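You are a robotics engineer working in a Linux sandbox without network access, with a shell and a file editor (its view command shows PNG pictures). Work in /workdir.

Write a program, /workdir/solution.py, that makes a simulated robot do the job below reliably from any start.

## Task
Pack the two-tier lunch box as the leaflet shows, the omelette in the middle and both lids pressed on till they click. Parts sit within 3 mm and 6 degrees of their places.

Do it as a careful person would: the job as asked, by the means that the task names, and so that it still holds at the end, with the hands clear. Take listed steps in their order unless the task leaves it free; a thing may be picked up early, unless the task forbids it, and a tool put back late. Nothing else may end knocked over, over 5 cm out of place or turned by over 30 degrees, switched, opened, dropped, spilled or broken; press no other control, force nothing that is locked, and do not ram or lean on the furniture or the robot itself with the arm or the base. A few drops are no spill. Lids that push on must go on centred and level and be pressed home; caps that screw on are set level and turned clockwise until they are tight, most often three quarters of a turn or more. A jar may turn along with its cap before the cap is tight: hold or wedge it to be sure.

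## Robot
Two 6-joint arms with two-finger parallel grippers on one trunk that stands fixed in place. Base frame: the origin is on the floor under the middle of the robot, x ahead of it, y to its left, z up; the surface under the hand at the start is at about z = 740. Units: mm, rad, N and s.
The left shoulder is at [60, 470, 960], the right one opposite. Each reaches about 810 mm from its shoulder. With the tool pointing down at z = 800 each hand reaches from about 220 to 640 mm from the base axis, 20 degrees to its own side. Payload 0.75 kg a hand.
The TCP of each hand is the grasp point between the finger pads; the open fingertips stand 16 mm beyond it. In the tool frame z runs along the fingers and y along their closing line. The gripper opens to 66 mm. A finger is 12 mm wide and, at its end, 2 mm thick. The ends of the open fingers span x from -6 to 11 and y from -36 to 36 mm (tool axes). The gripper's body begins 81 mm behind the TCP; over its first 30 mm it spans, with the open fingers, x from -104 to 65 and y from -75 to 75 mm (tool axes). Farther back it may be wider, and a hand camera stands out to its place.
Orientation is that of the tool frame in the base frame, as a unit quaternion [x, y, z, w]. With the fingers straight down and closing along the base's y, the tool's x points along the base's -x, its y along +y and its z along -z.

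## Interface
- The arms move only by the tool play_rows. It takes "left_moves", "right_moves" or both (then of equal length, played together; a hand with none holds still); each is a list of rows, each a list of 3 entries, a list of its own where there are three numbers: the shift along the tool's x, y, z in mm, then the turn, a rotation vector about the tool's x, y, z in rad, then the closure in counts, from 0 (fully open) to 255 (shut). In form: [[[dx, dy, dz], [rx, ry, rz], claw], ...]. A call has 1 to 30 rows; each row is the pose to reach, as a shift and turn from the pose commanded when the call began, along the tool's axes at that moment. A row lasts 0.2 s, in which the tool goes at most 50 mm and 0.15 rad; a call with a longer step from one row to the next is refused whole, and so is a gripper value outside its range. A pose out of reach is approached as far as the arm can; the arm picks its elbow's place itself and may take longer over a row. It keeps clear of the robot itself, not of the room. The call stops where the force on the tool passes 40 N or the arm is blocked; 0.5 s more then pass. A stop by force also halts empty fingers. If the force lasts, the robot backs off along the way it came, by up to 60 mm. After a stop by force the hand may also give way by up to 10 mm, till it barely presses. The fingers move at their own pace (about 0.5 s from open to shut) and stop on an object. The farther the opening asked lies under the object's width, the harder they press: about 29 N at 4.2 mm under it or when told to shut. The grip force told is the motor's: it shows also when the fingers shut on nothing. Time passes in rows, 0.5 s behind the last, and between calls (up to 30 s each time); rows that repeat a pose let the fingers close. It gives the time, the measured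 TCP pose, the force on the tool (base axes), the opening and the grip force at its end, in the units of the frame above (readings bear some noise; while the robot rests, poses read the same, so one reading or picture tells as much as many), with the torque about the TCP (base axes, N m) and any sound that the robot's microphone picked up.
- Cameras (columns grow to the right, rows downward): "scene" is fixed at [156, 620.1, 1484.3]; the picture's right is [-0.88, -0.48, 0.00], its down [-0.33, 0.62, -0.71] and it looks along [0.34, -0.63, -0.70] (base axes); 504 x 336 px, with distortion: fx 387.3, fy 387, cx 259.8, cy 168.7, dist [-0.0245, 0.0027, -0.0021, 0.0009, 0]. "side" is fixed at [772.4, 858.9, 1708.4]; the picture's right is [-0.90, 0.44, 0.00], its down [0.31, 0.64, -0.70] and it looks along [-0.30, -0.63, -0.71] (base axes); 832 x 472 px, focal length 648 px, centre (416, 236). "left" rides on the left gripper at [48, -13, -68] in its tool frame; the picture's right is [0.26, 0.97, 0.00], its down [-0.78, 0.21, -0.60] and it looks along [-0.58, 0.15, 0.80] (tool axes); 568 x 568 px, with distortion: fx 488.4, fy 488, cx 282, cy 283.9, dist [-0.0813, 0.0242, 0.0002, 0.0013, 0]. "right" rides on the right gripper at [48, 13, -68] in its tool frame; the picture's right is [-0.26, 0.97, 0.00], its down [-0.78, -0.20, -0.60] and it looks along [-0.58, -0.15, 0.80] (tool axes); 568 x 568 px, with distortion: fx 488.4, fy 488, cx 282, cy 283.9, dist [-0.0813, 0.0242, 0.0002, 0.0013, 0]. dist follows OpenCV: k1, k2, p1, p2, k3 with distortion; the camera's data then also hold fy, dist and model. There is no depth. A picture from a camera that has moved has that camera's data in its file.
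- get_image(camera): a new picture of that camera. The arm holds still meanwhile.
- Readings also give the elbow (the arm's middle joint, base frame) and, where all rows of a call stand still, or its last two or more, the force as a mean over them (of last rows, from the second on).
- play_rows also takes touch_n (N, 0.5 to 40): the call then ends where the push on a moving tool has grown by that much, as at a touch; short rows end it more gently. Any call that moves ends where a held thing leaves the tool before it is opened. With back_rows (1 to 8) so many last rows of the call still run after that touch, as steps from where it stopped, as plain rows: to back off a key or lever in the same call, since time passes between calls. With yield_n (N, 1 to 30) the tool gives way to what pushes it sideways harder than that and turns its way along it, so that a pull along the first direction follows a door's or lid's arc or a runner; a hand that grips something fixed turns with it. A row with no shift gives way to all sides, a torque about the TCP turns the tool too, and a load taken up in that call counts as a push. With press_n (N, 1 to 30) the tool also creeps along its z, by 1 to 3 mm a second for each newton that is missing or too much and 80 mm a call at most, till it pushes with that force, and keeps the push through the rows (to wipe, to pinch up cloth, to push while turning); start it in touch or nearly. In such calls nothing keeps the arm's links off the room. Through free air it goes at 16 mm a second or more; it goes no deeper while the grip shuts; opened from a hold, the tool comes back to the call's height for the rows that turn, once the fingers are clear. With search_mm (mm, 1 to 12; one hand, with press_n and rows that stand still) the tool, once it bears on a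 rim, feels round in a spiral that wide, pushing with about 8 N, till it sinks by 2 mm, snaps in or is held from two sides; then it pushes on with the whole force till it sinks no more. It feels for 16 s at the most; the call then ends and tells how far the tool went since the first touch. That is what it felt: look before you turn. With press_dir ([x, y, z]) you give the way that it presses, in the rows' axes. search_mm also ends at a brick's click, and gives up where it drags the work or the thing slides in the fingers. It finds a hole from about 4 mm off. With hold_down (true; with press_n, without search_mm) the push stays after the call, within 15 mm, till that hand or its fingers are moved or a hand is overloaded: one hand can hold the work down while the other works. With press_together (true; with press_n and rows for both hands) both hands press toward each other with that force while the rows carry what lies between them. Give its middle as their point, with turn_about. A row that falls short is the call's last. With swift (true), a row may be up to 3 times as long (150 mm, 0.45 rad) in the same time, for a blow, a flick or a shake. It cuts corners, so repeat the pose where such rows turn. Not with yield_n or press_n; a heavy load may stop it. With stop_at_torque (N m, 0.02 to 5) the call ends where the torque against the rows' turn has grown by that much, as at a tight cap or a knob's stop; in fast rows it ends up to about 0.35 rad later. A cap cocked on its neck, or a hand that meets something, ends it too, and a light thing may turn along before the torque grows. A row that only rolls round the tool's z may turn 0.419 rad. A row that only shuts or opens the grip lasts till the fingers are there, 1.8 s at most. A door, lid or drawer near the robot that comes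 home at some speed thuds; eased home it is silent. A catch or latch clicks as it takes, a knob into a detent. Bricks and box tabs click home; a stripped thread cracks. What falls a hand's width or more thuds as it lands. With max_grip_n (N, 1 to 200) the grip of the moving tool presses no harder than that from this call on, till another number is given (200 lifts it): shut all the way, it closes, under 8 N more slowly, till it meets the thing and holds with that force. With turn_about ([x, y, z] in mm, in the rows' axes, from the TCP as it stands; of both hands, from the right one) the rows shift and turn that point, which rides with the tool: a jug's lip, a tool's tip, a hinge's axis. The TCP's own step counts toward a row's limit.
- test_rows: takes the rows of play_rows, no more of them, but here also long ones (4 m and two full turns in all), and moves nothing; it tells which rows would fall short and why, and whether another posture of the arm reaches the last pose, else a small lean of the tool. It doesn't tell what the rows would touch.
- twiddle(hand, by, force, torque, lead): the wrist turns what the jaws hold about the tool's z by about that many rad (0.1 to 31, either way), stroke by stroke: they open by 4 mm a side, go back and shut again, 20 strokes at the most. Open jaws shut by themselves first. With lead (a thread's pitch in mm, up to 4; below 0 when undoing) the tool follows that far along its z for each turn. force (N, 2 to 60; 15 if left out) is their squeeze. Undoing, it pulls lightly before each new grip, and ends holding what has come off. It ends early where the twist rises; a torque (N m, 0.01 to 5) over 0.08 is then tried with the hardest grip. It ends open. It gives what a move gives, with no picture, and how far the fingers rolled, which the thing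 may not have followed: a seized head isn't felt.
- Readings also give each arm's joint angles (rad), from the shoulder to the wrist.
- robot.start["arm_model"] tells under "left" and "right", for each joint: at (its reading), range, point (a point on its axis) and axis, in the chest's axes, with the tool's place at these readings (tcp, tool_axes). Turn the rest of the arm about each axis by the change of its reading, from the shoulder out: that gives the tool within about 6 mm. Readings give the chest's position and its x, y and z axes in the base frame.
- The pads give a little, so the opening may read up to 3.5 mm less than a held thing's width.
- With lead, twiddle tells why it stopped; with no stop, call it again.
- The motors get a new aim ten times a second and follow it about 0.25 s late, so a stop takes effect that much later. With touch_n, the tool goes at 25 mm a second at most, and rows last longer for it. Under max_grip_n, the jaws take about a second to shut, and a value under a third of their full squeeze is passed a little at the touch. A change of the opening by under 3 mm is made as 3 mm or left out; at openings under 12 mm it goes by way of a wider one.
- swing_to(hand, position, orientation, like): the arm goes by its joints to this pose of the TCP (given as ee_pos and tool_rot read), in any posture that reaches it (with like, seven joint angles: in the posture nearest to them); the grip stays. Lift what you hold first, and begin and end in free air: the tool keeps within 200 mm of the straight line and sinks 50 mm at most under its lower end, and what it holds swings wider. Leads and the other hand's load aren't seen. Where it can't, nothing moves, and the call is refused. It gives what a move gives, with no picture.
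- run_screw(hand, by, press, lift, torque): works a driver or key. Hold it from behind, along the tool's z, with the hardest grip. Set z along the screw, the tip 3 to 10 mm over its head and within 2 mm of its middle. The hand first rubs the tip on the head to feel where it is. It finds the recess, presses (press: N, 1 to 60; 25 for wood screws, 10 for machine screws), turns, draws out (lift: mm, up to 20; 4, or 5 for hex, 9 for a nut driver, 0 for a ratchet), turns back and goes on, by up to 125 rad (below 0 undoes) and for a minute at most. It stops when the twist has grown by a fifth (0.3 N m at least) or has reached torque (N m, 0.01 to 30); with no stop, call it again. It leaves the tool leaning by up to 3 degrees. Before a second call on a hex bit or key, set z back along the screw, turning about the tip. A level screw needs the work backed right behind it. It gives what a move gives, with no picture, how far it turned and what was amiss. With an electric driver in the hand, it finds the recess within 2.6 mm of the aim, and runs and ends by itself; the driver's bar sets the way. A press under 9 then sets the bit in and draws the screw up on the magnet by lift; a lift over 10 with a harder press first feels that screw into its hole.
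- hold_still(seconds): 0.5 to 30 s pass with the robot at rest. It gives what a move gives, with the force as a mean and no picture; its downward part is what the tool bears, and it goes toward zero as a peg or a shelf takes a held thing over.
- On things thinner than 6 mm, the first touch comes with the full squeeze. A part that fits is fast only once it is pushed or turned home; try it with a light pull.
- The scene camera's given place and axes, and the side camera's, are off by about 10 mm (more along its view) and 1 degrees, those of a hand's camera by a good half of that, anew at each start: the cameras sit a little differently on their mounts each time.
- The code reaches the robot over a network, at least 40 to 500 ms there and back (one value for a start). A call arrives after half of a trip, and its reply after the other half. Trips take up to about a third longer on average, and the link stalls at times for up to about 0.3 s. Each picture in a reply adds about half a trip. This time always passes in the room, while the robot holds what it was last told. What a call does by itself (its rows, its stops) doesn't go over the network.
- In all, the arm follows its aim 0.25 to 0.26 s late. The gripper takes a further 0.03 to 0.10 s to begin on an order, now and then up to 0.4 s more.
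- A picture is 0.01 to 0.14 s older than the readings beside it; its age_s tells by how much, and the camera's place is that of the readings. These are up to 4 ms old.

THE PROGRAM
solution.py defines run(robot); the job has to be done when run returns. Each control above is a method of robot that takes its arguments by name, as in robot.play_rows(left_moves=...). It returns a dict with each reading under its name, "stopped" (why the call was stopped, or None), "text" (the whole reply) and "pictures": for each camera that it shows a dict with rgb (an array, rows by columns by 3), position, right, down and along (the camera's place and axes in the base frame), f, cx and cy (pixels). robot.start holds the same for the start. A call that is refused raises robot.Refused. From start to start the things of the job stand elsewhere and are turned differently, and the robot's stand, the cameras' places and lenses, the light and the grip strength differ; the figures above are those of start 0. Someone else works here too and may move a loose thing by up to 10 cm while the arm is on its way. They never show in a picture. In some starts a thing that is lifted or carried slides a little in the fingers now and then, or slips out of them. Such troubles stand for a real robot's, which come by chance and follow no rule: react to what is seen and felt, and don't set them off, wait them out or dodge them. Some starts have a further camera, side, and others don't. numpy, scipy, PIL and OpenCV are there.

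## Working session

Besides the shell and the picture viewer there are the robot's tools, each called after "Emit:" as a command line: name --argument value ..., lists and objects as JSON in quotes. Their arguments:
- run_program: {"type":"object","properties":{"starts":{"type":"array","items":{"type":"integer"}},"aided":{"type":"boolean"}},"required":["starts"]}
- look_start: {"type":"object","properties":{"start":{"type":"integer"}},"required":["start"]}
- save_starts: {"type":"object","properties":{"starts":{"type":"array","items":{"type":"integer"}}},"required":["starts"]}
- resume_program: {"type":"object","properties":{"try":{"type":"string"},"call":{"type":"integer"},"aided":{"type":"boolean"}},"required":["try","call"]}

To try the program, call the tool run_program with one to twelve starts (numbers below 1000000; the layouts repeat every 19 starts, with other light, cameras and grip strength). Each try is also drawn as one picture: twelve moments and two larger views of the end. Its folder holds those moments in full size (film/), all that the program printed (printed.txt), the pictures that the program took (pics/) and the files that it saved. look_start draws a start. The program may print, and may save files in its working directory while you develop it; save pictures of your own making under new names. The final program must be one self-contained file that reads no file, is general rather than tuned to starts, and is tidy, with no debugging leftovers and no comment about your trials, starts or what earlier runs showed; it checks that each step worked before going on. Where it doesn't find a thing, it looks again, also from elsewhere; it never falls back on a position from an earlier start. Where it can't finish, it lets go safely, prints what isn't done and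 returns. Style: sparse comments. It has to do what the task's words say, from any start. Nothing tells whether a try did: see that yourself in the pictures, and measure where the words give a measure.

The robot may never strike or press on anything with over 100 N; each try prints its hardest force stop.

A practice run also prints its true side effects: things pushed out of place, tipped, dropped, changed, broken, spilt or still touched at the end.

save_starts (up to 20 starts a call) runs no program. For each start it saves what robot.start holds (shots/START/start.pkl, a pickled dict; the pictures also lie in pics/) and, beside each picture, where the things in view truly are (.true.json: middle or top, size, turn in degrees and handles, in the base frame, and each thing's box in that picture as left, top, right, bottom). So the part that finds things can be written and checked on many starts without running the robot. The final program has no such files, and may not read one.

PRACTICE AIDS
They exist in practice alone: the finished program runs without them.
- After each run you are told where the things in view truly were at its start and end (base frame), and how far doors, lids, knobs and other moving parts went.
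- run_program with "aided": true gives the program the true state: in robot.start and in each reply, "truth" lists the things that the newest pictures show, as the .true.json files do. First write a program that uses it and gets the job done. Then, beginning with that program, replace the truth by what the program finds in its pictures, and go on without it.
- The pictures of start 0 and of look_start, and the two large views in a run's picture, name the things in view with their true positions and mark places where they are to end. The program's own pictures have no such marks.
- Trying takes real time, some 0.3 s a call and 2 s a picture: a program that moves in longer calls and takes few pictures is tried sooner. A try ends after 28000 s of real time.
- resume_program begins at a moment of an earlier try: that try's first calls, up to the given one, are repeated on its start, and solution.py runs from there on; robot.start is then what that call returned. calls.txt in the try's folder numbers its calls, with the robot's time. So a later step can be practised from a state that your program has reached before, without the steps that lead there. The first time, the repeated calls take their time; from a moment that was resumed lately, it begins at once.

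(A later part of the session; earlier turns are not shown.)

```bash
cd /workdir && cat src/world.py src/spot.py src/belief.py && cat src/parts.py
```

```text
NAMES = ("rice", "lid", "inner", "upper", "rack") + DIVIDERS + CUPS
STANCES = ((0, 0), (1, 0), (1, 1), (1, 2), (1, 3), (2, 0))
View = namedtuple("View", "shot camera others")
SIGHT = {"inner": 0.74, "rice": 0.58, "upper": 0.58}


def turned(T, body):
    """The poses in which a thing looks much as it does at T."""
    return [T @ pose(R=rz(a)) for a in np.arange(0, 6, np.pi / (2 if abs(body.size[0] - body.size[1]) < 10 else 1))]


def pass_mark(body, wanted):
    """The score from which on a match counts."""
    return 0.62 if not wanted else 0.36 if body.tips else 0.5


def hollow(shot, match, body, others):
    """Whether a match takes a plain face of a cup for its mouth."""
    return body.kind in CUPS and match.score > 0 and filled(shot, match.pose @ stance(body.tips), others)[0] is False


def vague(body):
    return np.diag((spread(6, 6, 10, 8, 8, 10) if body.kind in CUPS else spread(6, 6, 10, 8, 5, 5)) ** 2)


def agree(views, body, T):
    """Fits a thing near T to several views at once; gives how well they bear it out, and the pose."""
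    cov, noise = vague(body) / 2, np.diag(spread(1.5, 1.5, 1.5, 0.7, 0.7, 0.7) ** 2)
    for shot, camera, others in views:
        match = search(shot, inv(camera) @ T, cov + noise, body.shape, others)
        if match.score > 0.4 and match.count > 50:
            gain, rest = cov @ np.linalg.inv(cov + noise), np.linalg.inv(np.linalg.inv(cov + noise) + match.info)
            T, cov = T @ twist(gain @ match.shift), cov - gain @ (cov + noise - rest) @ gain.T
    matches = [fit(v.shot, inv(v.camera) @ T, noise, body.shape, v.others, np.zeros(6), (3, 1.8, 1.1, 0.8)) for v in views]
    counts = np.array([m.count for m in matches])
    faces = [filled(v.shot, m.pose @ stance(body.tips), v.others) for v, m in zip(views, matches) if m.count and body.kind in CUPS]
    wrong = sum((f[0] is False) + f[1:].count(True) for f in faces)
    return counts @ [m.score for m in matches] / (counts.sum() + 60) - 0.3 * wrong / max(len(faces), 1), T


class World:
    def __init__(self, robot):
        self.belief, self.table = Belief(), Table()
        self.arms = [Arm(robot, self.belief, side) for side in SIGN]
        self.arms[0].mate, self.arms[1].mate = self.arms[::-1]
        self.things = {name: Body(self.belief, name) for name in NAMES}
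        for name, x in zip(DIVIDERS, (POCKET, -POCKET)):
            self.things[name].put(self.things["rack"], pose([x, 0, RACK_FLOOR]), spread(0.5, 0.8, 0.1, 1, 2, 1))

    def scene(self):
        return {b: b.at() for b in self.things.values() if b.known()}

    def riders(self, root):
        return [b for b in self.things.values() if b is not root and b.mover() is root]

    def blockers(self, arm, body, scene):
        camera = arm.camera()
        reach = np.linalg.norm(scene[body][:3, 3] - camera[:3, 3]) + 180 if body else np.inf
        views = [(inv(T) @ camera, b.shape) for b, T in scene.items() if b is not body]
        views.append((inv(arm.mate.at()) @ camera, hand_shape(arm.mate.opening)))
        return [(back, shape) for back, shape in views if np.linalg.norm(back[:3, 3]) < reach]

    def observe(self, arm, shot, body, wanted=False):
        """Fits one thing in a picture and, if it is well seen, takes that in. None: too little of it is in view."""
        others, mover = self.blockers(arm, body, self.scene()), body.mover()
        if len(trace(shot, inv(arm.camera()) @ body.at(), body.shape, others).uv) < (30 if wanted else 70 + 0.6 * body.size.max()):
            return None
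        T, D = self.belief.predict(arm, body, self.belief.x)
        own = D[:, mover.index] * mover.slack
        match = search(shot, T, D @ self.belief.P @ D.T + FINE + own @ own.T, body.shape, others)
        if hollow(shot, match, body, others):
            return 0.0
        if match.score > pass_mark(body, wanted) and not self.belief.update(arm, body, match, FINE):
            if wanted or match.score > 0.75:
                self.belief.loosen(mover.index, mover.slack)
                if not self.belief.update(arm, body, match, FINE, 50):
                    return 0.0
        return match.score

    def look(self, arm, *wanted):
        """Takes in a new picture and tells for each wanted thing whether it is there; None where it is hidden."""
        shot, camera = arm.shoot(), inv(arm.camera())
        rest = sorted((b for b in self.scene() if b not in wanted), key=lambda b: -unit(apply(camera, b.at()[:3, 3]))[2])
        scores = {b: self.observe(arm, shot, b, b in wanted) for b in list(wanted) + rest}
        debug_look(self, arm, shot, scores, wanted)  #D
        shown = [b for b, score in scores.items() if (score or 0) > pass_mark(b, b in wanted)]
        shown += [b.mover() for b in shown]
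        return [None if scores[b] is None and b not in shown else b in shown for b in wanted]

    def judge(self, arm, shot, lead, group, T):
        """How well a group of things fits a picture with its lead near T, and the lead's match."""
        camera = arm.camera()
        scene = lambda T: {**self.scene(), **{b: T @ inv(lead.at()) @ b.at() for b in group}}
        D = self.belief.predict(arm, SimpleNamespace(at=lambda x: T, chain=list), self.belief.x)[1]
        window = np.sqrt(np.diag(D @ self.belief.P @ D.T)) * [0, 0, 1, 1, 1, 0]
        window += spread(5, 5, 2, 0.4, 0.4, 5 if lead.size[0] > 100 else 12)
        others = self.blockers(arm, lead, scene(T))
        match = search(shot, inv(camera) @ T, np.diag(window ** 2), lead.shape, others)
        if match.score < SIGHT.get(lead.kind, 0.61) or match.count < 60 + 0.5 * lead.size[0] or hollow(shot, match, lead, others):
            return 0.0, match
        there = scene(camera @ match.pose)
        cov = np.diag(spread(1.5, 1.5, 1.5, 2, 2, 2) ** 2)
        rest = [search(shot, inv(camera) @ there[b], cov, b.shape, self.blockers(arm, b, there)) for b in group if b is not lead]
        backing = np.average([m.score for m in rest], weights=[m.count + 1 for m in rest]) if rest else match.score
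        return (match.score + backing) / 2 * (backing > 0.5), match

    def locate(self, arm, shot, root):
        """Seeks a thing that stands on the table, with all that is on it, anywhere in a picture."""
        group = [root] + self.riders(root)
        lead = max(group, key=lambda b: (b.kind != "divider", b.at()[2, 3] + b.size[2]))
        allowed = (FIELD[..., 0] > 195) & (FIELD[..., 0] < 730)
        for b, T in self.scene().items():
            allowed &= b in group or b.parent is not None or distance(FIELD, T, b.size) > 8
        merit, match = 0.0, None
        for colour, T in spot(shot, arm.camera(), lead, lead.at()[2, 3], allowed):
            turns = sorted(turned(T, lead), key=lambda P: -np.cos(heading(P) - heading(lead.at())))
            for k, P in enumerate(turns if len(group) > 1 else turns[:1]):
                edges, found = self.judge(arm, shot, lead, group, P)
                log('   spot', lead.name, fmt(P)[[0, 1, 5]], '%.2f %.2f %.2f' % (colour, edges, found.score), found.count)  #D
                if edges and edges + 0.3 * colour - 0.03 * bool(k) > merit:
                    merit, match = edges + 0.3 * colour - 0.03 * bool(k), found
        if match and not (root.known() and self.belief.update(arm, lead, match, ROUGH)) and merit > root.merit - 0.03:
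            root.lay(arm.camera() @ match.pose @ inv(lead.at()) @ root.at(), 100, 30)
            root.merit = merit * self.belief.update(arm, lead, match, ROUGH, 60)
            log('   new', root.name, fmt(root.at())[[0, 1, 5]], root.merit)  #D
        elif match:
            root.merit = max(root.merit, merit)

    def guesses(self, root, view, allowed):
        """Poses in which a fallen thing may lie, by one view, with their merits."""
        shot, camera, others = view
        middle, nod = pose(root.size[2] / 2 * UP), 0.45 if root.kind in CUPS else 0.25
        leans = [middle @ pose(R=rx(a) @ ry(b)) @ inv(middle) for a in (0, 0.45, -0.45) for b in (0, nod, -nod)]
        for foot in TABLE + np.arange(0, 80, 25):
            for _, T in spot(shot, camera, root, foot, allowed):
                propped = any(distance(T[:3, 3] - 15 * UP, P, b.size) < root.size[0] / 2 for b, P in self.scene().items())
                for lean in leans if propped else leans[:int(foot == TABLE)]:
                    match = search(shot, inv(camera) @ T @ lean, vague(root), root.shape, others, keep=2)
                    if match.score > 0.3 and self.possible(root, camera @ match.pose):
                        yield match.score * match.count / (match.count + 40), camera @ match.pose

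    def possible(self, root, T):
        sunk = any(distance(apply(T, root.size[2] / 2 * UP), P, b.size) < -11 for b, P in self.scene().items())
        return T[2, 2] > 0.7 and bottom(root, T) > TABLE - 12 and not sunk

    def hunt(self, root, views, reach):
        """Seeks a thing that has fallen, however it lies and on whatever, within reach of its last place."""
        if root.known() or self.riders(root) or root.kind == "rack":
            return
        allowed = (np.linalg.norm(FIELD - root.at()[:3, 3], axis=2) < reach) & (FIELD[..., 0] < 730)
        stances = [(tips, turn) for tips, turn in STANCES if not tips or (root.kind, tips) in TOPPLED]
        guesses, tried, found = [], [], []
        for (tips, _), (k, view) in itertools.product(stances[:2], enumerate(views)):
            root.tip(tips)
            guesses += [(merit, k, T) for merit, T in self.guesses(root, view, allowed)]
        for _, k, T in sorted(guesses, key=lambda guess: -guess[0]):
            if len(tried) < 8 and all(np.abs(misfit(root, P, T)).max() > 8 for P in sum(tried, [])):
                tried.append(turned(T, root))
                for tips, turn in stances:
                    root.tip(tips)
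                    score, P = agree(views[k:] + views[:k], root, T @ pose(R=rz(turn * np.pi / 2)))
                    log('   hunt', root.name, len(tried), tips, turn, '%.2f' % score, fmt(P))  #D
                    found.append((score * self.possible(root, P), tips, P))
        score, tips, T = max(found, key=lambda f: f[0], default=(0, 0, None))
        root.forget()
        if score > 0.48:
            root.tip(tips)
            root.put(None, T, spread(1.5, 1.5, 1.5, 2, 2, 2), spread(2, 2, 2, 2, 2, 2))
            if not root.perched():
                root.lay(T, 2, 2)
            root.merit = 1.0


PALETTE = {"wood": (0, 0, 0), "red": (-0.05, -0.65, -0.53), "green": (-0.4, -0.03, -0.48), "yellow": (0.1, 0.0, -0.65),
           "white": (0.15, 0.25, 0.38), "black": (-0.9, -0.8, -0.62), "brown": (-0.15, -0.38, -0.55), "blue": (-0.9, -0.5, 0)}
LOOKS = {"rice": ("red", "white"), "inner": ("white", "white"), "upper": ("black", "black"), "lid": ("red", "red"),
         "rack": ("white", "brown"), "bean": ("green", "green"), "omelette": ("yellow", "yellow"), "tomato": ("red", "red"),
         "divider": ("white", "white")}
WALLS = {"bean": {"green": (-0.81, -0.24, -0.45)}, "tomato": {"red": (0.1, -0.18, 0.08)}}
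CELL = 3.0
FIELD = np.stack(np.meshgrid(np.arange(170, 790, CELL), np.arange(-540, 540, CELL), [TABLE], indexing="ij"), -1)[:, :, 0]


def distance(P, T, size):
    """From points to a thing that stands at T; all below its top counts as the thing."""
    Q, radius = apply(inv(T), P), min(size[0] / 2, 8 if size[0] < 100 else 12)
    d = np.abs(Q[..., :2]) - size[:2] / 2 + radius
    side, top = np.linalg.norm(np.maximum(d, 0), axis=-1) + np.minimum(d.max(-1), 0) - radius, Q[..., 2] - size[2]
    return np.where((side > 0) & (top > 0), np.hypot(side, top), np.maximum(side, top))


def tints(shot, camera, height):
    """Which cells of a level plane a picture shows, and their colours relative to the table's."""
    X = apply(inv(camera), FIELD + (height - TABLE) * UP)
    uv = shot.project(X)
    seen, level = shot.sees(uv) & (X[..., 2] > 20), np.log(lookup(shot.rgb, uv) + 10)
    table = seen & (np.abs(FIELD[..., :2] - [480, 50]) < [180, 310]).all(2)
    return (seen, level - np.median(level[table], 0)) if table.sum() > 300 else (seen & False, level)


def colours(shot, camera, height, palette):
    """Maps from above of how well each cell matches each colour."""
    seen, tint = tints(shot, camera, height)
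    d = tint[seen][:, None] - list(palette.values())
    cost = d.var(2) / 0.05 ** 2 + (d.mean(2) / 0.3) ** 2
    like = np.exp(-0.5 * (cost - cost.min(1, keepdims=True)))
    maps = np.zeros(seen.shape + (len(palette),), np.float32)
    maps[seen] = like / like.sum(1, keepdims=True)
    return dict(zip(palette, maps.transpose(2, 0, 1)))


class Table:
    """Gathers where pictures show bare table, to tell its near and its right edge."""

    def __init__(self):
        self.bare, self.seen = np.zeros((2,) + FIELD.shape[:2])

    def add(self, shot, camera):
        seen, tint = tints(shot, camera, TABLE)
        self.bare += seen * np.exp(-0.5 * (tint.var(2) / 0.03 ** 2 + (tint.mean(2) / 0.3) ** 2))
        self.seen += seen

    def edges(self):
        xs, ys, share = FIELD[:, 0, 0], FIELD[0, :, 1], self.bare / np.maximum(self.seen, 1)
        first = lambda profile: np.append(np.convolve(profile > 0.6, np.ones(6), "valid") == 6, True).argmax()
        near = xs[first(np.percentile(share[:, np.abs(ys) < 220], 60, axis=1))]
        return near, ys[first(np.percentile(share[(xs >= near) & (xs < near + 270)], 70, axis=0))]


def spot(shot, camera, body, foot, allowed):
    """Likely poses of a thing that stands at the height foot, by its colours, with their scores."""
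    palette = {**PALETTE, **WALLS.get(body.kind, {})} if body.tips else PALETTE
    maps = colours(shot, camera, foot + body.size[2] * (0.4 if body.kind == "rack" else 0.8), palette)
    wall, filling = (maps[c] for c in LOOKS[body.kind])
    own = np.maximum(wall, filling)
    if (filling * allowed).sum() * CELL ** 2 < 0.25 * body.size[0] * body.size[1]:
        return []
    layers = (filling, own, (sum(maps.values()) - own + maps["wood"]) / 2)
    n = int(body.size[0] / 2 / CELL) + 10
    window = np.dstack([*np.mgrid[-n:n + 1, -n:n + 1] * CELL, np.full((2 * n + 1,) * 2, -100)])
    yaws, scores = np.radians(np.arange(0, 90 if body.size[0] < 100 else 180, 6)), []
    for yaw in yaws:
        d = distance(window, pose(R=rz(yaw)), body.size)
        zones = (d < -9, np.abs(d + 4) < 5, np.abs(d - 11) < 5)
        scores.append(sum(cv2.filter2D(layer, -1, np.float32(zone / zone.sum() / 3), borderType=cv2.BORDER_CONSTANT)
                          for layer, zone in zip(layers, zones)))
    best, turn, found = np.max(scores, 0) * allowed, np.argmax(scores, 0), []
    while best.max() > 0.66 and len(found) < 3:
        k = np.unravel_index(best.argmax(), best.shape)
        found.append((best[k], pose([*FIELD[k][:2], foot], rz(yaws[turn[k]]))))
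        best[np.linalg.norm(FIELD - FIELD[k], axis=2) < body.size[0] / 2 + 15] = 0
    return found


def filled(shot, T, others):
    """For the mouth and the five other faces of a cup at T in the camera's frame: whether food shows there, or None."""
    grid, found = np.dstack([*np.mgrid[-13:13:12j, -13:13:12j], np.full((12, 12), 21)]).reshape(-1, 3), []
    for R in [np.eye(3), ry(np.pi)] + [rz(k * np.pi / 2) @ ry(np.pi / 2) for k in range(4)]:
        X = apply(T, grid @ R.T + 21 * UP)
        uv = shot.project(X)
        clear = shot.sees(uv) & (X[:, 2] > 15) & (unit(X) @ T[:3, :3] @ R[:, 2] < -0.25)
        for back, other in others:
            clear &= ~other.hides(back[:3, 3], apply(back, X), 3)
        if clear.mean() > 0.6:
            level = np.log(lookup(shot.rgb, uv[clear]) + 10).mean(1)
            grain = level - grid[clear] @ np.linalg.lstsq(grid[clear], level, rcond=None)[0]
        found.append(bool(np.median(np.abs(grain)) > 0.05) if clear.mean() > 0.6 else None)
    return found


FINE, ROUGH = (np.diag(s ** 2) for s in (spread(0.08, 0.08, 0.1, 0.08, 0.05, 0.05), spread(0.5, 0.5, 0.5, 1.5, 1.5, 0.5)))
ARM_ERRORS = np.r_[np.radians([1, 1, 1, 2.5, 2.5, 2.5]), spread(5, 5, 2, 0.6, 0.6, 0.1), spread(1, 1, 1.2, 0.4, 0.4, 0.4)]
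ARM_PLAY = spread(0.35, 0.35, 0.4, 0.1, 0.1, 0.08)


def planar(mm, degrees):
    return spread(mm, mm, 0.03, 0.02, 0.02, degrees)


class Belief:
    """A Kalman filter over the arms' hidden errors and the things' poses."""

    def __init__(self):
        self.x, self.P = np.zeros(0), np.zeros((0, 0))

    def grow(self, sigma):
        n = len(sigma)
        self.x, self.P = np.pad(self.x, (0, n)), np.pad(self.P, (0, n))
        index = np.arange(len(self.x) - n, len(self.x))
        self.loosen(index, sigma)
        return index

    def loosen(self, index, sigma, keep=1.0):
        self.x[index] *= keep
        self.P[index] *= keep
        self.P[:, index] *= keep
        self.P[index, index] += np.square(sigma)

    def predict(self, arm, body, x):
        """A thing's pose in a hand camera's frame, and its change with the state."""
        T, D = inv(arm.camera(x)) @ body.at(x), np.zeros((6, len(x)))
        for k in set(arm.chain()) ^ set(body.chain()):
            near = x + 1e-5 * (np.arange(len(x)) == k)
            D[:, k] = untwist(inv(T) @ inv(arm.camera(near)) @ body.at(near)) * 1e5
        return T, D

    def update(self, arm, body, match, noise, gate=25.0):
        """Takes in a match, unless it is too great a surprise."""
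        blur = 0.35 / body.size.max() * (3 if noise is ROUGH else 1) * match.pose[2, 3] / 400
        x, ray = self.x, np.r_[inv(match.pose)[:3, 3] * blur, 0, 0, 0]
        for _ in range(4):
            T, D = self.predict(arm, body, x)
            off = untwist(inv(T) @ match.pose)
            miss = off - D @ (self.x - x)
            cov = D @ self.P @ D.T + noise + np.outer(ray, ray)
            post = np.linalg.inv(np.linalg.inv(cov) + match.info)
            step = post @ (match.pull + match.info @ miss)
            gain = self.P @ D.T @ np.linalg.inv(cov)
            x = self.x + gain @ step
            if (np.abs(off) < spread(1, 1, 1, 1, 1, 1)).all():
                break
        log('    chi', body.name, '%.1f' % (step @ np.linalg.solve(cov, step) + (miss - step) @ match.info @ (miss - step)), (miss * [1, 1, 1, 57.3, 57.3, 57.3]).round(1))  #D
        if step @ np.linalg.solve(cov, step) + (miss - step) @ match.info @ (miss - step) > gate:
            return False
        self.x, self.P = x, self.P - gain @ (cov - post) @ gain.T
        self.P = (self.P + self.P.T) / 2
        return True


def corners(body, heights=(0,)):
    return np.array(list(itertools.product((-0.5, 0.5), (-0.5, 0.5), heights))) * body.size


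def bottom(body, T):
    return apply(T, corners(body, (0, 1)))[:, 2].min()


def misfit(body, goal, T=None):
    """How far the corners of a thing's foot are from where they would be at goal."""
    return apply(inv(goal) @ (body.at() if T is None else T), corners(body)) - corners(body)


class Body:
    """A thing whose pose is told from its parent: the room (None), another thing or the hand that holds it."""

    def __init__(self, belief, name):
        self.belief, self.name, self.kind = belief, name, name.rstrip("12")
        self.index, self.doubts, self.home = belief.grow(np.ones(6)), 0, None
        self.lay(pose([0, 0, TABLE]), 1, 1)
        self.forget()

    def forget(self):
        self.merit = 0.0
        self.tip(0)

    def tip(self, tips):
        """The frame of a toppled thing has z up and x toward its former top."""
        self.tips, self.shape = tips, TOPPLED[self.kind, tips] if tips else SHAPES[self.kind]
        self.size = np.roll(SIZE[self.kind], tips % 2).astype(float)

    def put(self, parent, base, sigma, slack=None, pivot=np.eye(4)):
        """Slack is how far it may move unseen; without slack it only moves with its parent."""
        self.parent, self.base, self.slack, self.pivot = parent, base, slack, pivot
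        self.belief.loosen(self.index, sigma, 0.0)

    def lay(self, T, mm, degrees):
        self.put(None, pose([*T[:2, 3], TABLE], rz(heading(T))), planar(mm, degrees), planar(2, 2))

    def local(self, x=None):
        return self.base @ self.pivot @ twist((self.belief.x if x is None else x)[self.index]) @ inv(self.pivot)

    def at(self, x=None):
        return self.local(x) if self.parent is None else self.parent.at(x) @ self.local(x)

    def chain(self):
        return list(self.index) + (self.parent.chain() if self.parent else [])

    def mover(self):
        return self.parent.mover() if self.slack is None else self

    def known(self):
        return self.mover().merit > 0

    def perched(self):
        return self.parent is None and apply(self.at(), corners(self))[:, 2].max() > TABLE + 7

    def upturned(self):
        return self.kind == "lid" and self.tips > 0

    def askew(self):
        return self.tips > 0 or self.perched()


BOX, TIER, CUP = (172.0, 58.0, 15.4), (165.9, 51.9, 12.5), (44.0, 44.0, 8.0)
CUPS, DIVIDERS = ("bean", "omelette", "tomato"), ("divider1", "divider2")
SIZE = {"rice": (172, 58, 42), "inner": (172, 58, 18), "upper": (166, 52, 32), "lid": (172, 58, 28),
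        "divider": (3, 45, 41), "rack": (74, 68, 22), **{cup: (44, 44, 42) for cup in CUPS}}
PLUG, SLOT, POCKET, RACK_FLOOR, TAPER = 6.0, 26.85, 21.0, 10.0, 0.021
TIP = np.array([3.0, 0, 16.0])


def stance(tips):
    """The pose of a cup over its spot on the table, so many quarter turns from upright."""
    R = ry((0, np.pi / 2 - TAPER, np.pi)[tips])
    return pose((21.6 if tips == 1 else 21) * UP - 21 * R[:, 2], R)


def tub(dims, foot, rim, floor, colour, inner):
    wall, height = rim[-1][0], rim[0][1]
    top = [(0, height, colour, LIGHT * 0.7)] + [(*p, NONE, NONE) for p in rim[:-1]] + [(*rim[-1], inner, LIGHT * 0.7)]
    s = Shape().loft(dims, [(*foot, colour, NONE)] + top, (-1, 0))
    s.hollow = prism(dims[0] - 2 * wall, dims[1] - 2 * wall, dims[2] - wall, floor, height)
    return s


def toppled_cup(colour, tips):
    rings = [(inset, z, colour, NONE) for inset, z in ((2.7, 0), (0.8, 1.7), (0, 42))]
    return Shape().loft(CUP, rings, (0, 1), 1).moved(stance(tips))


def top_lid():
    s = Shape().loft(BOX, [(0, 0, RED, NONE), (0, 24, RED, NONE), (2.4, 28, RED, LIGHT)], (0, 1))
    s.solids.append(prism(167.2, 53.2, 13, 24, 28))
    for (x, side), end in itertools.product(((52.15, -1), (54.0, 1), (57.2, -1), (59.05, 1)), (1, -1)):
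        s.line([end * x, -21, 28], [end * x, 21, 28], UP, UP + [0.02 * side * end, 0, 0], NONE, [0, 1.2, -0.6], 3)
    return s


def divider():
    s = Shape()
    V = np.array([[0, 22.5, 4], [0, 22.5, 37], [0, 18.6, 41], [0, -18.6, 41], [0, -22.5, 37], [0, -22.5, 4]])
    normals = np.cross(unit(np.diff(V, axis=0)), [1, 0, 0])
    for k, (a, b, n) in enumerate(zip(V, V[1:], normals)):
        for face in np.array([[1, 0, 0], [-1, 0, 0]]):
            s.line(a + 1.46 * face, b + 1.46 * face, n, face, WHITE, LIGHT * (n[2] > 0.5), 1.3)
        if k:
            s.line(a - [1.1, 0, 0], a + [1.1, 0, 0], *sorted(normals[k - 1:k + 1], key=lambda v: -v[2]), WHITE, LIGHT, 0.7)
    s.solids.append(np.vstack([np.c_[normals, (normals * V[:-1]).sum(1)], [[1, 0, 0, 1.5], [-1, 0, 0, 1.5], [0, 0, -1, 0]]]))
    return s


def rack():
    brown = RED + YELLOW * 0.5
    s = Shape().loft((73.6, 67.6, 2.4), [(0, 0.9, brown, NONE), (0, 9.2, brown, LIGHT)], (0, 1))
    s.solids += [prism(14, 56, 5, RACK_FLOOR, 22, (x, 0, 0)) for x in (-POCKET, POCKET)]
    return s


def finger_outline(opening, side):
    """Corners of a finger's outline in the tool frame: outer edge, tip, inner edge."""
    V = np.array([[20.9, 29.3, -47], [7.9, 2.4, 16], [7.9, 0, 16], [-1.9, 0, 16], [-24.9, 6.4, -48.5]])
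    return (V + [0, opening / 2, 0]) * [1, side, 1]


def fingers(opening):
    s = Shape()
    for side in (1, -1):
        V = finger_outline(opening, side)
        s.line(V[1], V[1] * 0.5 + V[0] * 0.5, [1, 0, 0.4], [0, side, 0.4], -LIGHT, NONE, 0.7)
        s.line(V[2], V[3], UP, [0, -side, 0], -LIGHT, NONE, 0.4)
        s.line(V[3], V[3] * 0.35 + V[4] * 0.65, [-1, 0, 0.3], [0, -side, 0], -LIGHT, NONE, 0.9)
    return s


def hide_fingers(shot, mount, opening):
    covered = np.zeros(shot.free.shape, np.uint8)
    for side in (1, -1):
        V = apply(inv(mount), finger_outline(opening, side))
        uv = shot.project(np.vstack([np.linspace(a, b, 12) for a, b in zip(V, V[1:])]))
        cv2.fillPoly(covered, [np.rint(np.vstack([uv, [shot.c[0] + side * 900, 1100]])).astype(np.int32)], 1)
    if opening < 35:
        covered[int(shot.project(apply(inv(mount), np.array([-2.0, 0, 16])))[1]) + int(2.5 * opening):] = 1
    shot.free[cv2.dilate(covered, np.ones((9, 9), np.uint8)) > 0] = 0


def hand_corners(opening):
    """Corners of the two fingers and of the gripper's body, each as a lower and an upper rectangle, in the tool frame."""
    slab = lambda xs, ys, z: [[xs[i], ys[j], z] for i, j in ((0, 0), (0, 1), (1, 1), (1, 0))]
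    gap = opening / 2
    finger = np.array([slab((-2.5, 8.5), (gap, gap + 2.5), 16), slab((-37, 30), (gap, gap + 43), -81)])
    return [finger, finger * [1, -1, 1], np.array([slab((-108, 67), (-77, 77), z) for z in (-79, -200)], float)]


def hand_shape(opening):
    s = Shape()
    s.solids = [ConvexHull(V.reshape(-1, 3)).equations * [1, 1, 1, -1] for V in hand_corners(opening)]
    return s


def hand_points(opening):
    *both, body = hand_corners(opening)
    camera = np.array(list(itertools.product((35, 50, 65), (-30, 0, 30), [-66])))
    underside = np.linspace(np.linspace(*body[0, :2], 9), np.linspace(*body[0, :1:-1], 9), 10)
    sides = np.linspace(underside[[0, -1]], underside[[0, -1]] - 180 * UP, 13)[1:]
    points = [np.linspace(*np.r_[V.swapaxes(0, 1), (V + np.roll(V, 1, 1)).swapaxes(0, 1) / 2].swapaxes(0, 1), 17) for V in both]
    return np.vstack([P.reshape(-1, 3) for P in points + [camera, underside, sides]])


SHAPES = {"rice": tub(BOX, (0, 2.6), [(2.5, 42)], 34, RED, RED),
          "inner": tub(BOX, (0.1, PLUG), [(1.3, 18), (2.5, 16.6)], 10, WHITE, LIGHT),
          "upper": tub(TIER, (0, 1.4), [(2.55, 31.8)], 4, -LIGHT, LIGHT), "lid": top_lid(), "divider": divider(), "rack": rack(),
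          **{cup: tub(CUP, (0.85, 1.8), [(1.5, 42)], 40, colour, LIGHT) for cup, colour in zip(CUPS, (GREEN, YELLOW, RED))}}
TOPPLED = {("lid", 2): tub(BOX, (0, 4), [(2.3, 28)], 2.5, RED, LIGHT),
           **{(cup, tips): toppled_cup(colour, tips) for cup, colour in zip(CUPS, (MINT, YELLOW, PINK)) for tips in (1, 2)}}
```

```bash
cd /workdir && cat src/arm.py src/dbg.py t_flip.py; grep -n "descent\|CHAOS\|TROUBLE\|fetch\|aside" runs/026_start13/log.txt | cut -c1-220
```

```text
FRICTION = np.array([3.6, 13, 5.5, 0.7, 0.7, 3.2]) * 1e-3
LEARNING = np.array([0.4, 0.5, 0.35, 0.4, 0.3, 0.4])
STIFFNESS = np.array([43.0, 265, 227, 78, 37, 10]) * 1e3
WEIGHT = np.array([0, 12.1, 6, 6.5, 1.3, 0])
LOW, HIGH = np.array([-3.0, -1.75, 0.12, -1.3, 0.25, -2.9]), np.array([3.0, 1.19, 2.7, 1.3, 2.1, 2.9])
ENDS = np.array([[-3.03, -1.8, CRANK + 0.05, -3.03, -1.8, -3.03], [3.03, 1.21, 3.08, 3.03, 2.18, 3.03]])
REACH, STRETCH = 595.0, 601.0
STILL = np.zeros(3)


class Trouble(Exception):
    pass


def claw_for(opening):
    return float(np.interp(opening, [0, 13.9, 25.1, 45, 66], [255, 200, 160, 80, 0]))


def raised(T, height):
    return pose([0, 0, height]) @ T


class Arm:
    def __init__(self, robot, belief, side):
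        self.robot, self.belief, self.side, self.claw, self.clicks, self.failed = robot, belief, side, 0.0, 0, []
        self.index, self.play = belief.grow(ARM_ERRORS), belief.grow(ARM_PLAY)
        self.shoulder = np.array([60.0, -470 * SIGN[side], 960])
        self.read(robot.start)
        self.command, self.adrift, self.bias, self.last_seen = self.reading, True, np.zeros(6), self.reading
        shot = Shot(robot.start["pictures"][side])
        self.mount, self.mount_score, self.held, self.mate = inv(self.reading) @ shot.given, 0.6, None, None
        self.find_mount(shot)

    def read(self, reply):
        get = lambda key: np.array(reply[f"{self.side}_{key}"], float)
        self.reading = pose(get("ee_pos"), Rot.from_quat(get("tool_rot")).as_matrix())
        self.q, self.opening, self.force = np.delete(get("joint angles"), 2), float(get("grip_width")), get("contact_force")
        self.rest = inv(fk(self.side, self.q)) @ self.reading

    def chain(self):
        return list(self.index) + list(self.play)

    def frames(self, x):
        """The hidden errors: joint offsets, and misplacements before and after the arm."""
        x = self.belief.x if x is None else x
        e = x[self.index]
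        return e[:6], pose(self.shoulder) @ twist(e[6:12]) @ pose(-self.shoulder), twist(e[12:] + x[self.play])

    def at(self, x=None):
        offsets, before, after = self.frames(x)
        return before @ fk(self.side, self.q + offsets) @ self.rest @ after

    def camera(self, x=None):
        return self.at(x) @ self.mount

    def tip(self):
        return apply(self.at(), TIP)

    def span(self, T):
        """The distance from the shoulder to the wrist, for one pose or many."""
        wrist = T[..., :3, 3] - HAND * T[..., :3, 2]
        return np.linalg.norm(wrist - apply(self.frames(None)[1], self.shoulder), axis=-1)

    def within(self, T):
        """T, drawn toward the shoulder as far as the reach demands."""
        inward = unit((self.shoulder - T[:3, 3]) * [1, 1, 0])
        while self.span(T) > STRETCH and (self.shoulder - T[:3, 3]) @ inward > 200:
            T = pose(inward) @ T
        return T

    def joints(self, T):
        """The joint readings at which the hand truly is at T, or None."""
        offsets, before, after = self.frames(None)
        q = ik(self.side, inv(before) @ T @ inv(after))
        return None if q is None else q - offsets

    def reaches(self, T):
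        q = self.joints(T)
        return q is not None and bool((q > LOW).all() and (q < HIGH).all()) and self.span(T) < STRETCH + 1

    def note(self, reply, command):
        self.read(reply)
        self.mate.read(reply)
        self.command = command
        self.clicks += any(line.startswith("heard") and ("snap" in line or "click" in line) for line in reply["text"].split("\n"))
        if reply["stopped"] or "out of reach" in reply["text"]:
            self.command, self.adrift = self.reading, True
            raise Trouble(f"the {self.side} arm: {reply['stopped'] or 'a pose is out of reach'}")

    def anchor(self):
        """Commands the present pose outright, so that it is known what the rows count from."""
        T, self.adrift = fk(self.side, self.q - self.droop(self.q)), False
        with contextlib.suppress(self.robot.Refused):
            self.note(self.robot.swing_to(hand=self.side, position=T[:3, 3].tolist(), like=np.insert(self.q, 2, 0).tolist(),
                                          orientation=Rot.from_matrix(T[:3, :3]).as_quat().tolist()), T)

    def send(self, targets, **options):
        """Plays poses given as they would read, in as many calls as it takes."""
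        for k in range(0, len(targets), 30):
            steps = [untwist(inv(self.command) @ T) for T in targets[k:k + 30]]
            rows = [[d[:3].tolist(), d[3:].tolist(), self.claw] for d in steps]
            self.note(self.robot.play_rows(**{self.side + "_moves": rows}, **options), targets[k + len(rows) - 1])

    def follow(self, path, pace, push=None):
        """Runs through joint readings at pace mm a row, leading each joint by its friction, and ends with a push in N."""
        rows, q, last = [], self.q, self.command
        for goal in path:
            lead = FRICTION * np.clip((goal - q) / 0.0015, -1, 1) - self.droop(goal)
            if push is not None:
                lead += self.give(goal, push)
            d = untwist(inv(fk(self.side, q)) @ fk(self.side, goal))
            n = int(max(np.linalg.norm(d[:3]) / pace, np.abs(goal - q).max() / 0.1, np.linalg.norm(d[3:]) / 0.1)) + 1
            for k in range(0 if pace < 10 else 1, n + 1):
                T = fk(self.side, np.clip(q + (goal - q) * k / n + lead, *ENDS))
                d = untwist(inv(last) @ T)
                m = int(max(np.linalg.norm(d[:3]) / (48 if push is None else 3), np.linalg.norm(d[3:]) / 0.14)) + 1
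                rows += [last @ twist(d * (j + 1) / m) for j in range(m)]
                last = T
            q = goal
        self.send(rows + [last])
        if pace < 10 and push is None:
            self.bias += LEARNING * np.clip(self.q - q, -0.015, 0.015)

    def give(self, q, push):
        """How far the soft joints have to be led for the fingertips to push with this force."""
        tips = np.array([apply(fk(self.side, q + d), TIP) for d in np.vstack([np.zeros(6), np.eye(6) * 1e-4])])
        return (tips[1:] - tips[0]) @ push * 1e4 / STIFFNESS

    def droop(self, q):
        """How far the joints come to rest from their command."""
        return WEIGHT * self.give(q, -UP) + self.bias

    def line(self, T, pace=20.0, push=None):
        """Moves the hand straight to T."""
        here = self.at()
        d = untwist(inv(here) @ T)
        n = int(np.linalg.norm(d[:3]) / 20) + 1
        path = [self.joints(self.within(here @ twist(d * (k + 1) / n))) for k in range(n)]
        if any(q is None for q in path):
            raise Trouble("a pose is out of reach")
        self.follow(path, pace, push)

    def ease(self):
        """Stops pushing, so that the hand doesn't lurch when it lets go."""
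        q, tip = self.q, self.tip()
        self.follow([q], 4, STILL)
        if np.linalg.norm(self.tip() - tip) > 1.5:
            self.bias += np.clip(self.q - q, -0.008, 0.008)
            self.follow([q], 4, STILL)

    def lowest(self, T):
        """The height of the lowest point of the hand at T and of what it holds."""
        hand = apply(T, np.reshape(hand_corners(self.opening), (-1, 3)))[:, 2].min()
        return min(hand, bottom(self.held, T @ self.held.local())) if self.held else hand

    def above(self, T, floor):
        return self.within(raised(T, max(0, floor - self.lowest(T))))

    def travel(self, T, floor):
        """Goes to T by way of a height at which the hand and its load stay above floor."""
        lift = lambda P: self.above(P, floor)
        if self.lowest(self.at()) < floor - 8:
            self.line(lift(self.at()))
        if self.adrift:
            self.anchor()
        goal = self.joints(lift(T))
        if goal is None:
            raise Trouble("a pose is out of reach")
        offsets, before, after = self.frames(None)
        path = np.linspace(self.q, goal, int(np.abs(goal - self.q).max() / 0.3) + 2)[1:]
        self.follow([self.joints(lift(before @ fk(self.side, q + offsets) @ after)) for q in path], 25 if self.held else 40)
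        if self.lowest(T) < floor - 1:
            self.line(T)

    def settle(self, T, points=(TIP,), sideways=0.7, height=1.5, tries=8):
        """Corrects until the given points of the hand's frame are near their places at T."""
        T = self.within(T)
        for k in range(tries + 1):
            miss = apply(self.at(), np.array(points)) - apply(T, np.array(points))
            slack = 1 + 0.1 * k
            if np.linalg.norm(miss[:, :2], axis=1).max() < sideways * slack and np.abs(miss[:, 2]).max() < height * slack:
                break
            if k < tries:
                self.line(T, 6.0)
        log('    settle', k, miss.round(1).tolist())  #D
        if np.abs(miss).max() > 8:
            raise Trouble(f"the {self.side} hand doesn't get to its place")

    def grip(self, opening, **options):
        self.claw = claw_for(opening)
        self.send([self.command] * 2, **options)

    def shoot(self):
        shot = Shot(self.robot.get_image(camera=self.side)["pictures"][self.side])
        d = untwist(inv(self.last_seen) @ self.reading)
        keep = 0.9 * np.exp(-np.linalg.norm(d[:3]) / 200 - np.linalg.norm(d[3:]))
        self.belief.loosen(self.play, ARM_PLAY * np.sqrt(1 - keep ** 2), keep)
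        self.last_seen = self.reading
        if self.mount_score < 0.85 and self.opening > 65 and self.tip()[2] > TABLE + 200:
            self.find_mount(shot)
        hide_fingers(shot, self.mount, self.opening)
        return shot

    def find_mount(self, shot):
        """Finds where the camera truly sits from the fingers in its picture."""
        given = inv(self.reading) @ shot.given
        turn = np.eye(6)
        turn[:3, 3:] = np.cross(np.eye(3), given[:3, 3])
        cov = turn @ np.diag(spread(6, 6, 6, 0.5, 0.5, 0.5) ** 2) @ turn.T
        match = search(shot, inv(given), cov, fingers(self.opening), keep=6)
        if match.score > self.mount_score:
            self.mount, self.mount_score = inv(match.pose), match.score


import pickle, traceback
TNAMES={'rice tier':'rice','upper tier':'upper','inner lid':'inner','lunch box lid':'lid','bean cup':'bean','omelette cup':'omelette','tomato cup':'tomato','divider':'divider','divider rack':'rack'}
np.set_printoptions(precision=1,suppress=True,linewidth=200)
LOGF=open('log.txt','w'); CALLS=[]; VIEWS=[]; TAP=[]
def log(*a):
    if a[0].strip()!='chi' or float(a[2])>25: print(f'[{len(CALLS)}]',*a,file=LOGF,flush=True)
def fmt(T): return untwist(T)*[1,1,1,57.3,57.3,57.3]
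def state(a,tag,T=None):
    log('  ',tag,'z %.1f'%a.tip()[2],'err',None if T is None else np.r_[a.tip()-apply(T,TIP),57.3*rotvec(a.at()[:3,:3]@T[:3,:3].T)],'F',a.force,'open',a.opening)
class Tap:
    def __init__(s,robot): s.robot=robot; s.start=robot.start; s.Refused=robot.Refused; TAP.append(s)
    def __getattr__(s,name):
        def call(**kw):
            r=getattr(s.robot,name)(**kw); s.last=r
            CALLS.append((name,kw,{k:v if k!='pictures' else {c:{**p,'rgb':cv2.imencode('.png',p['rgb'])[1]} for c,p in v.items()} for k,v in r.items()}))
            extra=[l for l in r['text'].split('\n') if not l.startswith(('left','right','chest','clock','truth'))]
            if name!='get_image' and (extra or r['stopped']): log('   >>',r['stopped'],extra)
            return r
        return call
def overlay(w,arm,shot,tag):
    im=(255*(shot.rgb[...,::-1]/255)**.7).astype(np.uint8).copy(); sc=w.scene()
    for b in sc:
        e=trace(shot,inv(arm.camera())@b.at(),b.shape,w.blockers(arm,b,sc))
        if not len(e.uv): continue
        d,s=steps(shot,e,3); s=(s*np.exp(-.5*(d/1.2)**2)).max(1)
        for u,s in zip(e.uv,s): cv2.circle(im,tuple((u*16).round().astype(int)),12,(255,255,0) if s>.4 else (255,0,255),-1,cv2.LINE_AA,4)
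    cv2.putText(im,f'{len(CALLS)} {arm.side} {tag}',(4,560),0,.55,(0,255,255),1,cv2.LINE_AA)
    cv2.imwrite(f'ov_{len(CALLS):04d}.jpg',im)
def debug_look(w,arm,shot,scores,wanted):
    txt=' '.join(f"{b.name}{'*'*(b in wanted)}:{'-' if s is None else '%.2f'%s}" for b,s in scores.items() if s is not None or b in wanted)
    tr=''
    for t in TAP[0].last.get('truth') or []:
        for b in wanted:
            if TNAMES.get(t['name'])==b.kind:
                c=apply(b.at(),b.size*[0,0,.5])
                if b.kind!='divider' or np.linalg.norm(c-t['centre'])<25: tr+=f" | {b.name} true {t['centre']} {t['yaw']} tilt {t.get('tilt')} d {c-t['centre']}"
    log('look',arm.side,txt,tr); overlay(w,arm,shot,txt[:50])
    VIEWS.append((len(CALLS),arm.side,arm.camera(),arm.mount,arm.opening,{b.name:T for b,T in w.scene().items()},arm.mate.at(),arm.mate.opening))
_run=run
def run(robot):
    try: _run(Tap(robot))
    except Exception: log(traceback.format_exc()); print(traceback.format_exc()[-200:])
    pickle.dump((robot.start,CALLS,VIEWS),open('calls.pkl','wb'))
exec(open('replay.py').read())
for _f in ('plan',): exec(compile(open(f'/workdir/src/{_f}.py').read(),_f+'.py','exec'))
start,calls,views=load('023_start33'); w=World(Replay(start)); lid=w.things['lid']; lid.tip(2); lid.merit=1
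rice=w.things['rice']; edges=(230.,-300.); ALOFT=pose([360,0,890])
for x,y,yaw in [(415,-222,-70),(500,-48,0),(550,-200,90),(400,150,45),(600,100,120),(330,-250,0)]:
    scene={lid:pose([x,y,TABLE],rz(np.radians(yaw))),rice:pose([330,20,TABLE],rz(1.2))}
    t=time.time(); goals=aims(lid,scene,ALOFT,edges); mv=picks(w.arms,lid,scene,20); m=route(mv,lid,goals,scene)
    print((x,y,yaw),len(goals),len(mv),m and (m.arm.side,round(m.cost),fmt(m.grasp).round(),m.goal[:3,3],m.goal[:3,2]),'%.1fs'%(time.time()-t))
    if not m:
        m=stage(w.arms,lid,ALOFT,scene,edges,{}); print('    stage',m and (m.arm.side,round(m.cost),fmt(m.goal).round()),'%.1fs'%(time.time()-t))
69:[20] CHAOS over
70:[20] aside lid right 25.40475753438532 [-44.   0.  23.   0. 173.   0.] [430. -60. 740.   0.   0.  90.]
89:[47] fetch lid right 4.0500355456180115 [  3.   0.  22.   0. 180.   0.]
104:[69] TROUBLE the lid isn't where it was
172:[85] CHAOS tips 2 [372.6 -92.7 764.4  22.   -6.4 145.2]
173:[85] aside lid right 21.00002491493767 [-49.9   0.   22.2 179.7  -0.   11. ] [430.  -80.  740.    0.    0.  -67.5]
244:[120] fetch lid right 82.00225870272885 [-56.6   0.   20.8 171.7  -0.   54.1]
257:[143]    descent z 869.7 err [-0.   0.7  1.5  0.2  0.1 -0.3] F [-5.  -4.1  7.1] open 57.0
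258:[144]    descent z 869.9 err [-6.5  6.3  1.9  0.3 -0.1  0. ] F [4.4 5.3 2.6] open 57.0
259:[145]    descent z 869.9 err [-10.7  11.9   6.6   1.2   0.6   0.5] F [-1.2  2.9 10.3] open 57.0
260:[146]    descent z 864.1 err [-1.9  5.1  9.9  1.2  0.5 -0. ] F [-3.5 -2.9 12.1] open 57.0
261:[147]    descent z 838.2 err [ 2.7 -3.6 -2.9 -0.   0.4 -0.9] F [ 2.7 -0.8  5.3] open 57.0
262:[148]    descent z 821.6 err [ 2.  -1.1 -2.8 -0.2  0.1 -0.8] F [-4.8 -2.4  3.6] open 57.0
263:[149]    descent z 800.6 err [ 0.9 -0.2 -4.  -0.4  0.2 -0.7] F [-5.  -1.8  3.6] open 57.0
264:[150]    descent z 777.2 err [-1.7  0.7 -5.1 -0.6  0.  -0.7] F [-4.9 -1.7  3. ] open 57.0
265:[151]    descent z 753.0 err [-2.2  1.8 -5.5 -0.7  0.2 -0.3] F [-5.5 -0.7  3.7] open 57.0
270:[157] CHAOS tips 0 [450.2 -59.3 740.   -0.    0.  -61.4]
271:[157] CHAOS over
272:[157] fetch lid right 81.62027073816513 [  56.6    0.    20.8   -0.  -145.    -0. ]
285:[176]    descent z 870.0 err [-0.3  1.5  1.9  0.5  0.5 -0.6] F [-2.1 -2.2  8.5] open 57.0
286:[177]    descent z 870.1 err [-7.3  5.8  2.3  0.5  0.2  0.2] F [0.7 3.2 2.8] open 57.4
287:[178]    descent z 870.2 err [-12.1  13.    7.2   1.3   0.6   0.7] F [-1.7  1.2 10.6] open 57.4
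288:[179]    descent z 866.3 err [-2.   5.8 12.5  1.4  0.6 -0.4] F [-7.3 -5.7 15.1] open 57.4
289:[180]    descent z 837.3 err [ 3.4 -3.5 -3.2 -0.2  0.4 -1. ] F [-4.5 -4.5  4.8] open 57.4
290:[181]    descent z 820.2 err [ 1.7 -0.1 -3.4 -0.  -0.2 -0.5] F [-2.2 -0.7  3.3] open 57.0
291:[182]    descent z 798.2 err [-0.4  0.3 -5.5 -0.2  0.2 -0.7] F [-3.9 -1.7  4.2] open 57.0
292:[183]    descent z 776.4 err [-2.   1.1 -5.  -0.4  0.5 -0.6] F [-4.2 -1.8  2.7] open 57.0
293:[184]    descent z 752.2 err [-2.9  1.7 -5.4 -0.5  0.3 -0.5] F [-5.6 -1.6  3.8] open 57.0
349:[202] CHAOS tips 2 [448.3 -54.3 740.    0.    0.  118.9]
350:[202] fetch lid right 81.4963751106433 [-56.6   0.   20.8 171.7  -0.   54.1]
363:[223]    descent z 870.9 err [-0.1  0.   1.9  0.1  0.2 -0.2] F [ 0.6 -0.7  8.8] open 57.0
364:[224]    descent z 870.6 err [-6.5  6.7  1.7  0.3  0.1  0.3] F [4.2 6.  1.8] open 57.0
365:[225]    descent z 870.7 err [-10.   11.2   6.6   1.1   0.6   0.7] F [-2.   2.  10.6] open 57.0
366:[226]    descent z 867.4 err [-4.6  7.1 12.5  1.6  1.  -0. ] F [-2.4 -1.8 16.4] open 57.4
367:[227]    descent z 840.7 err [ 2.3 -1.7 -1.   0.   0.5 -0.6] F [ 0.8 -1.6  6.4] open 57.0
368:[228]    descent z 822.4 err [ 2.1 -1.3 -2.4 -0.2  0.3 -0.8] F [-4.  -1.7  4. ] open 57.0
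369:[229]    descent z 801.2 err [ 0.1 -0.2 -3.6 -0.2  0.1 -0.5] F [-3.9 -1.6  2.3] open 57.0
370:[230]    descent z 777.7 err [-1.6  0.4 -4.7 -0.3  0.1 -0.3] F [-4.7 -2.7  3.5] open 57.0
371:[231]    descent z 752.9 err [-2.2  1.9 -5.6 -0.6  0.1 -0.2] F [-6.2 -2.4  3.2] open 57.0
376:[237] CHAOS tips 0 [450.  -58.7 740.   -0.    0.  -61. ]
```

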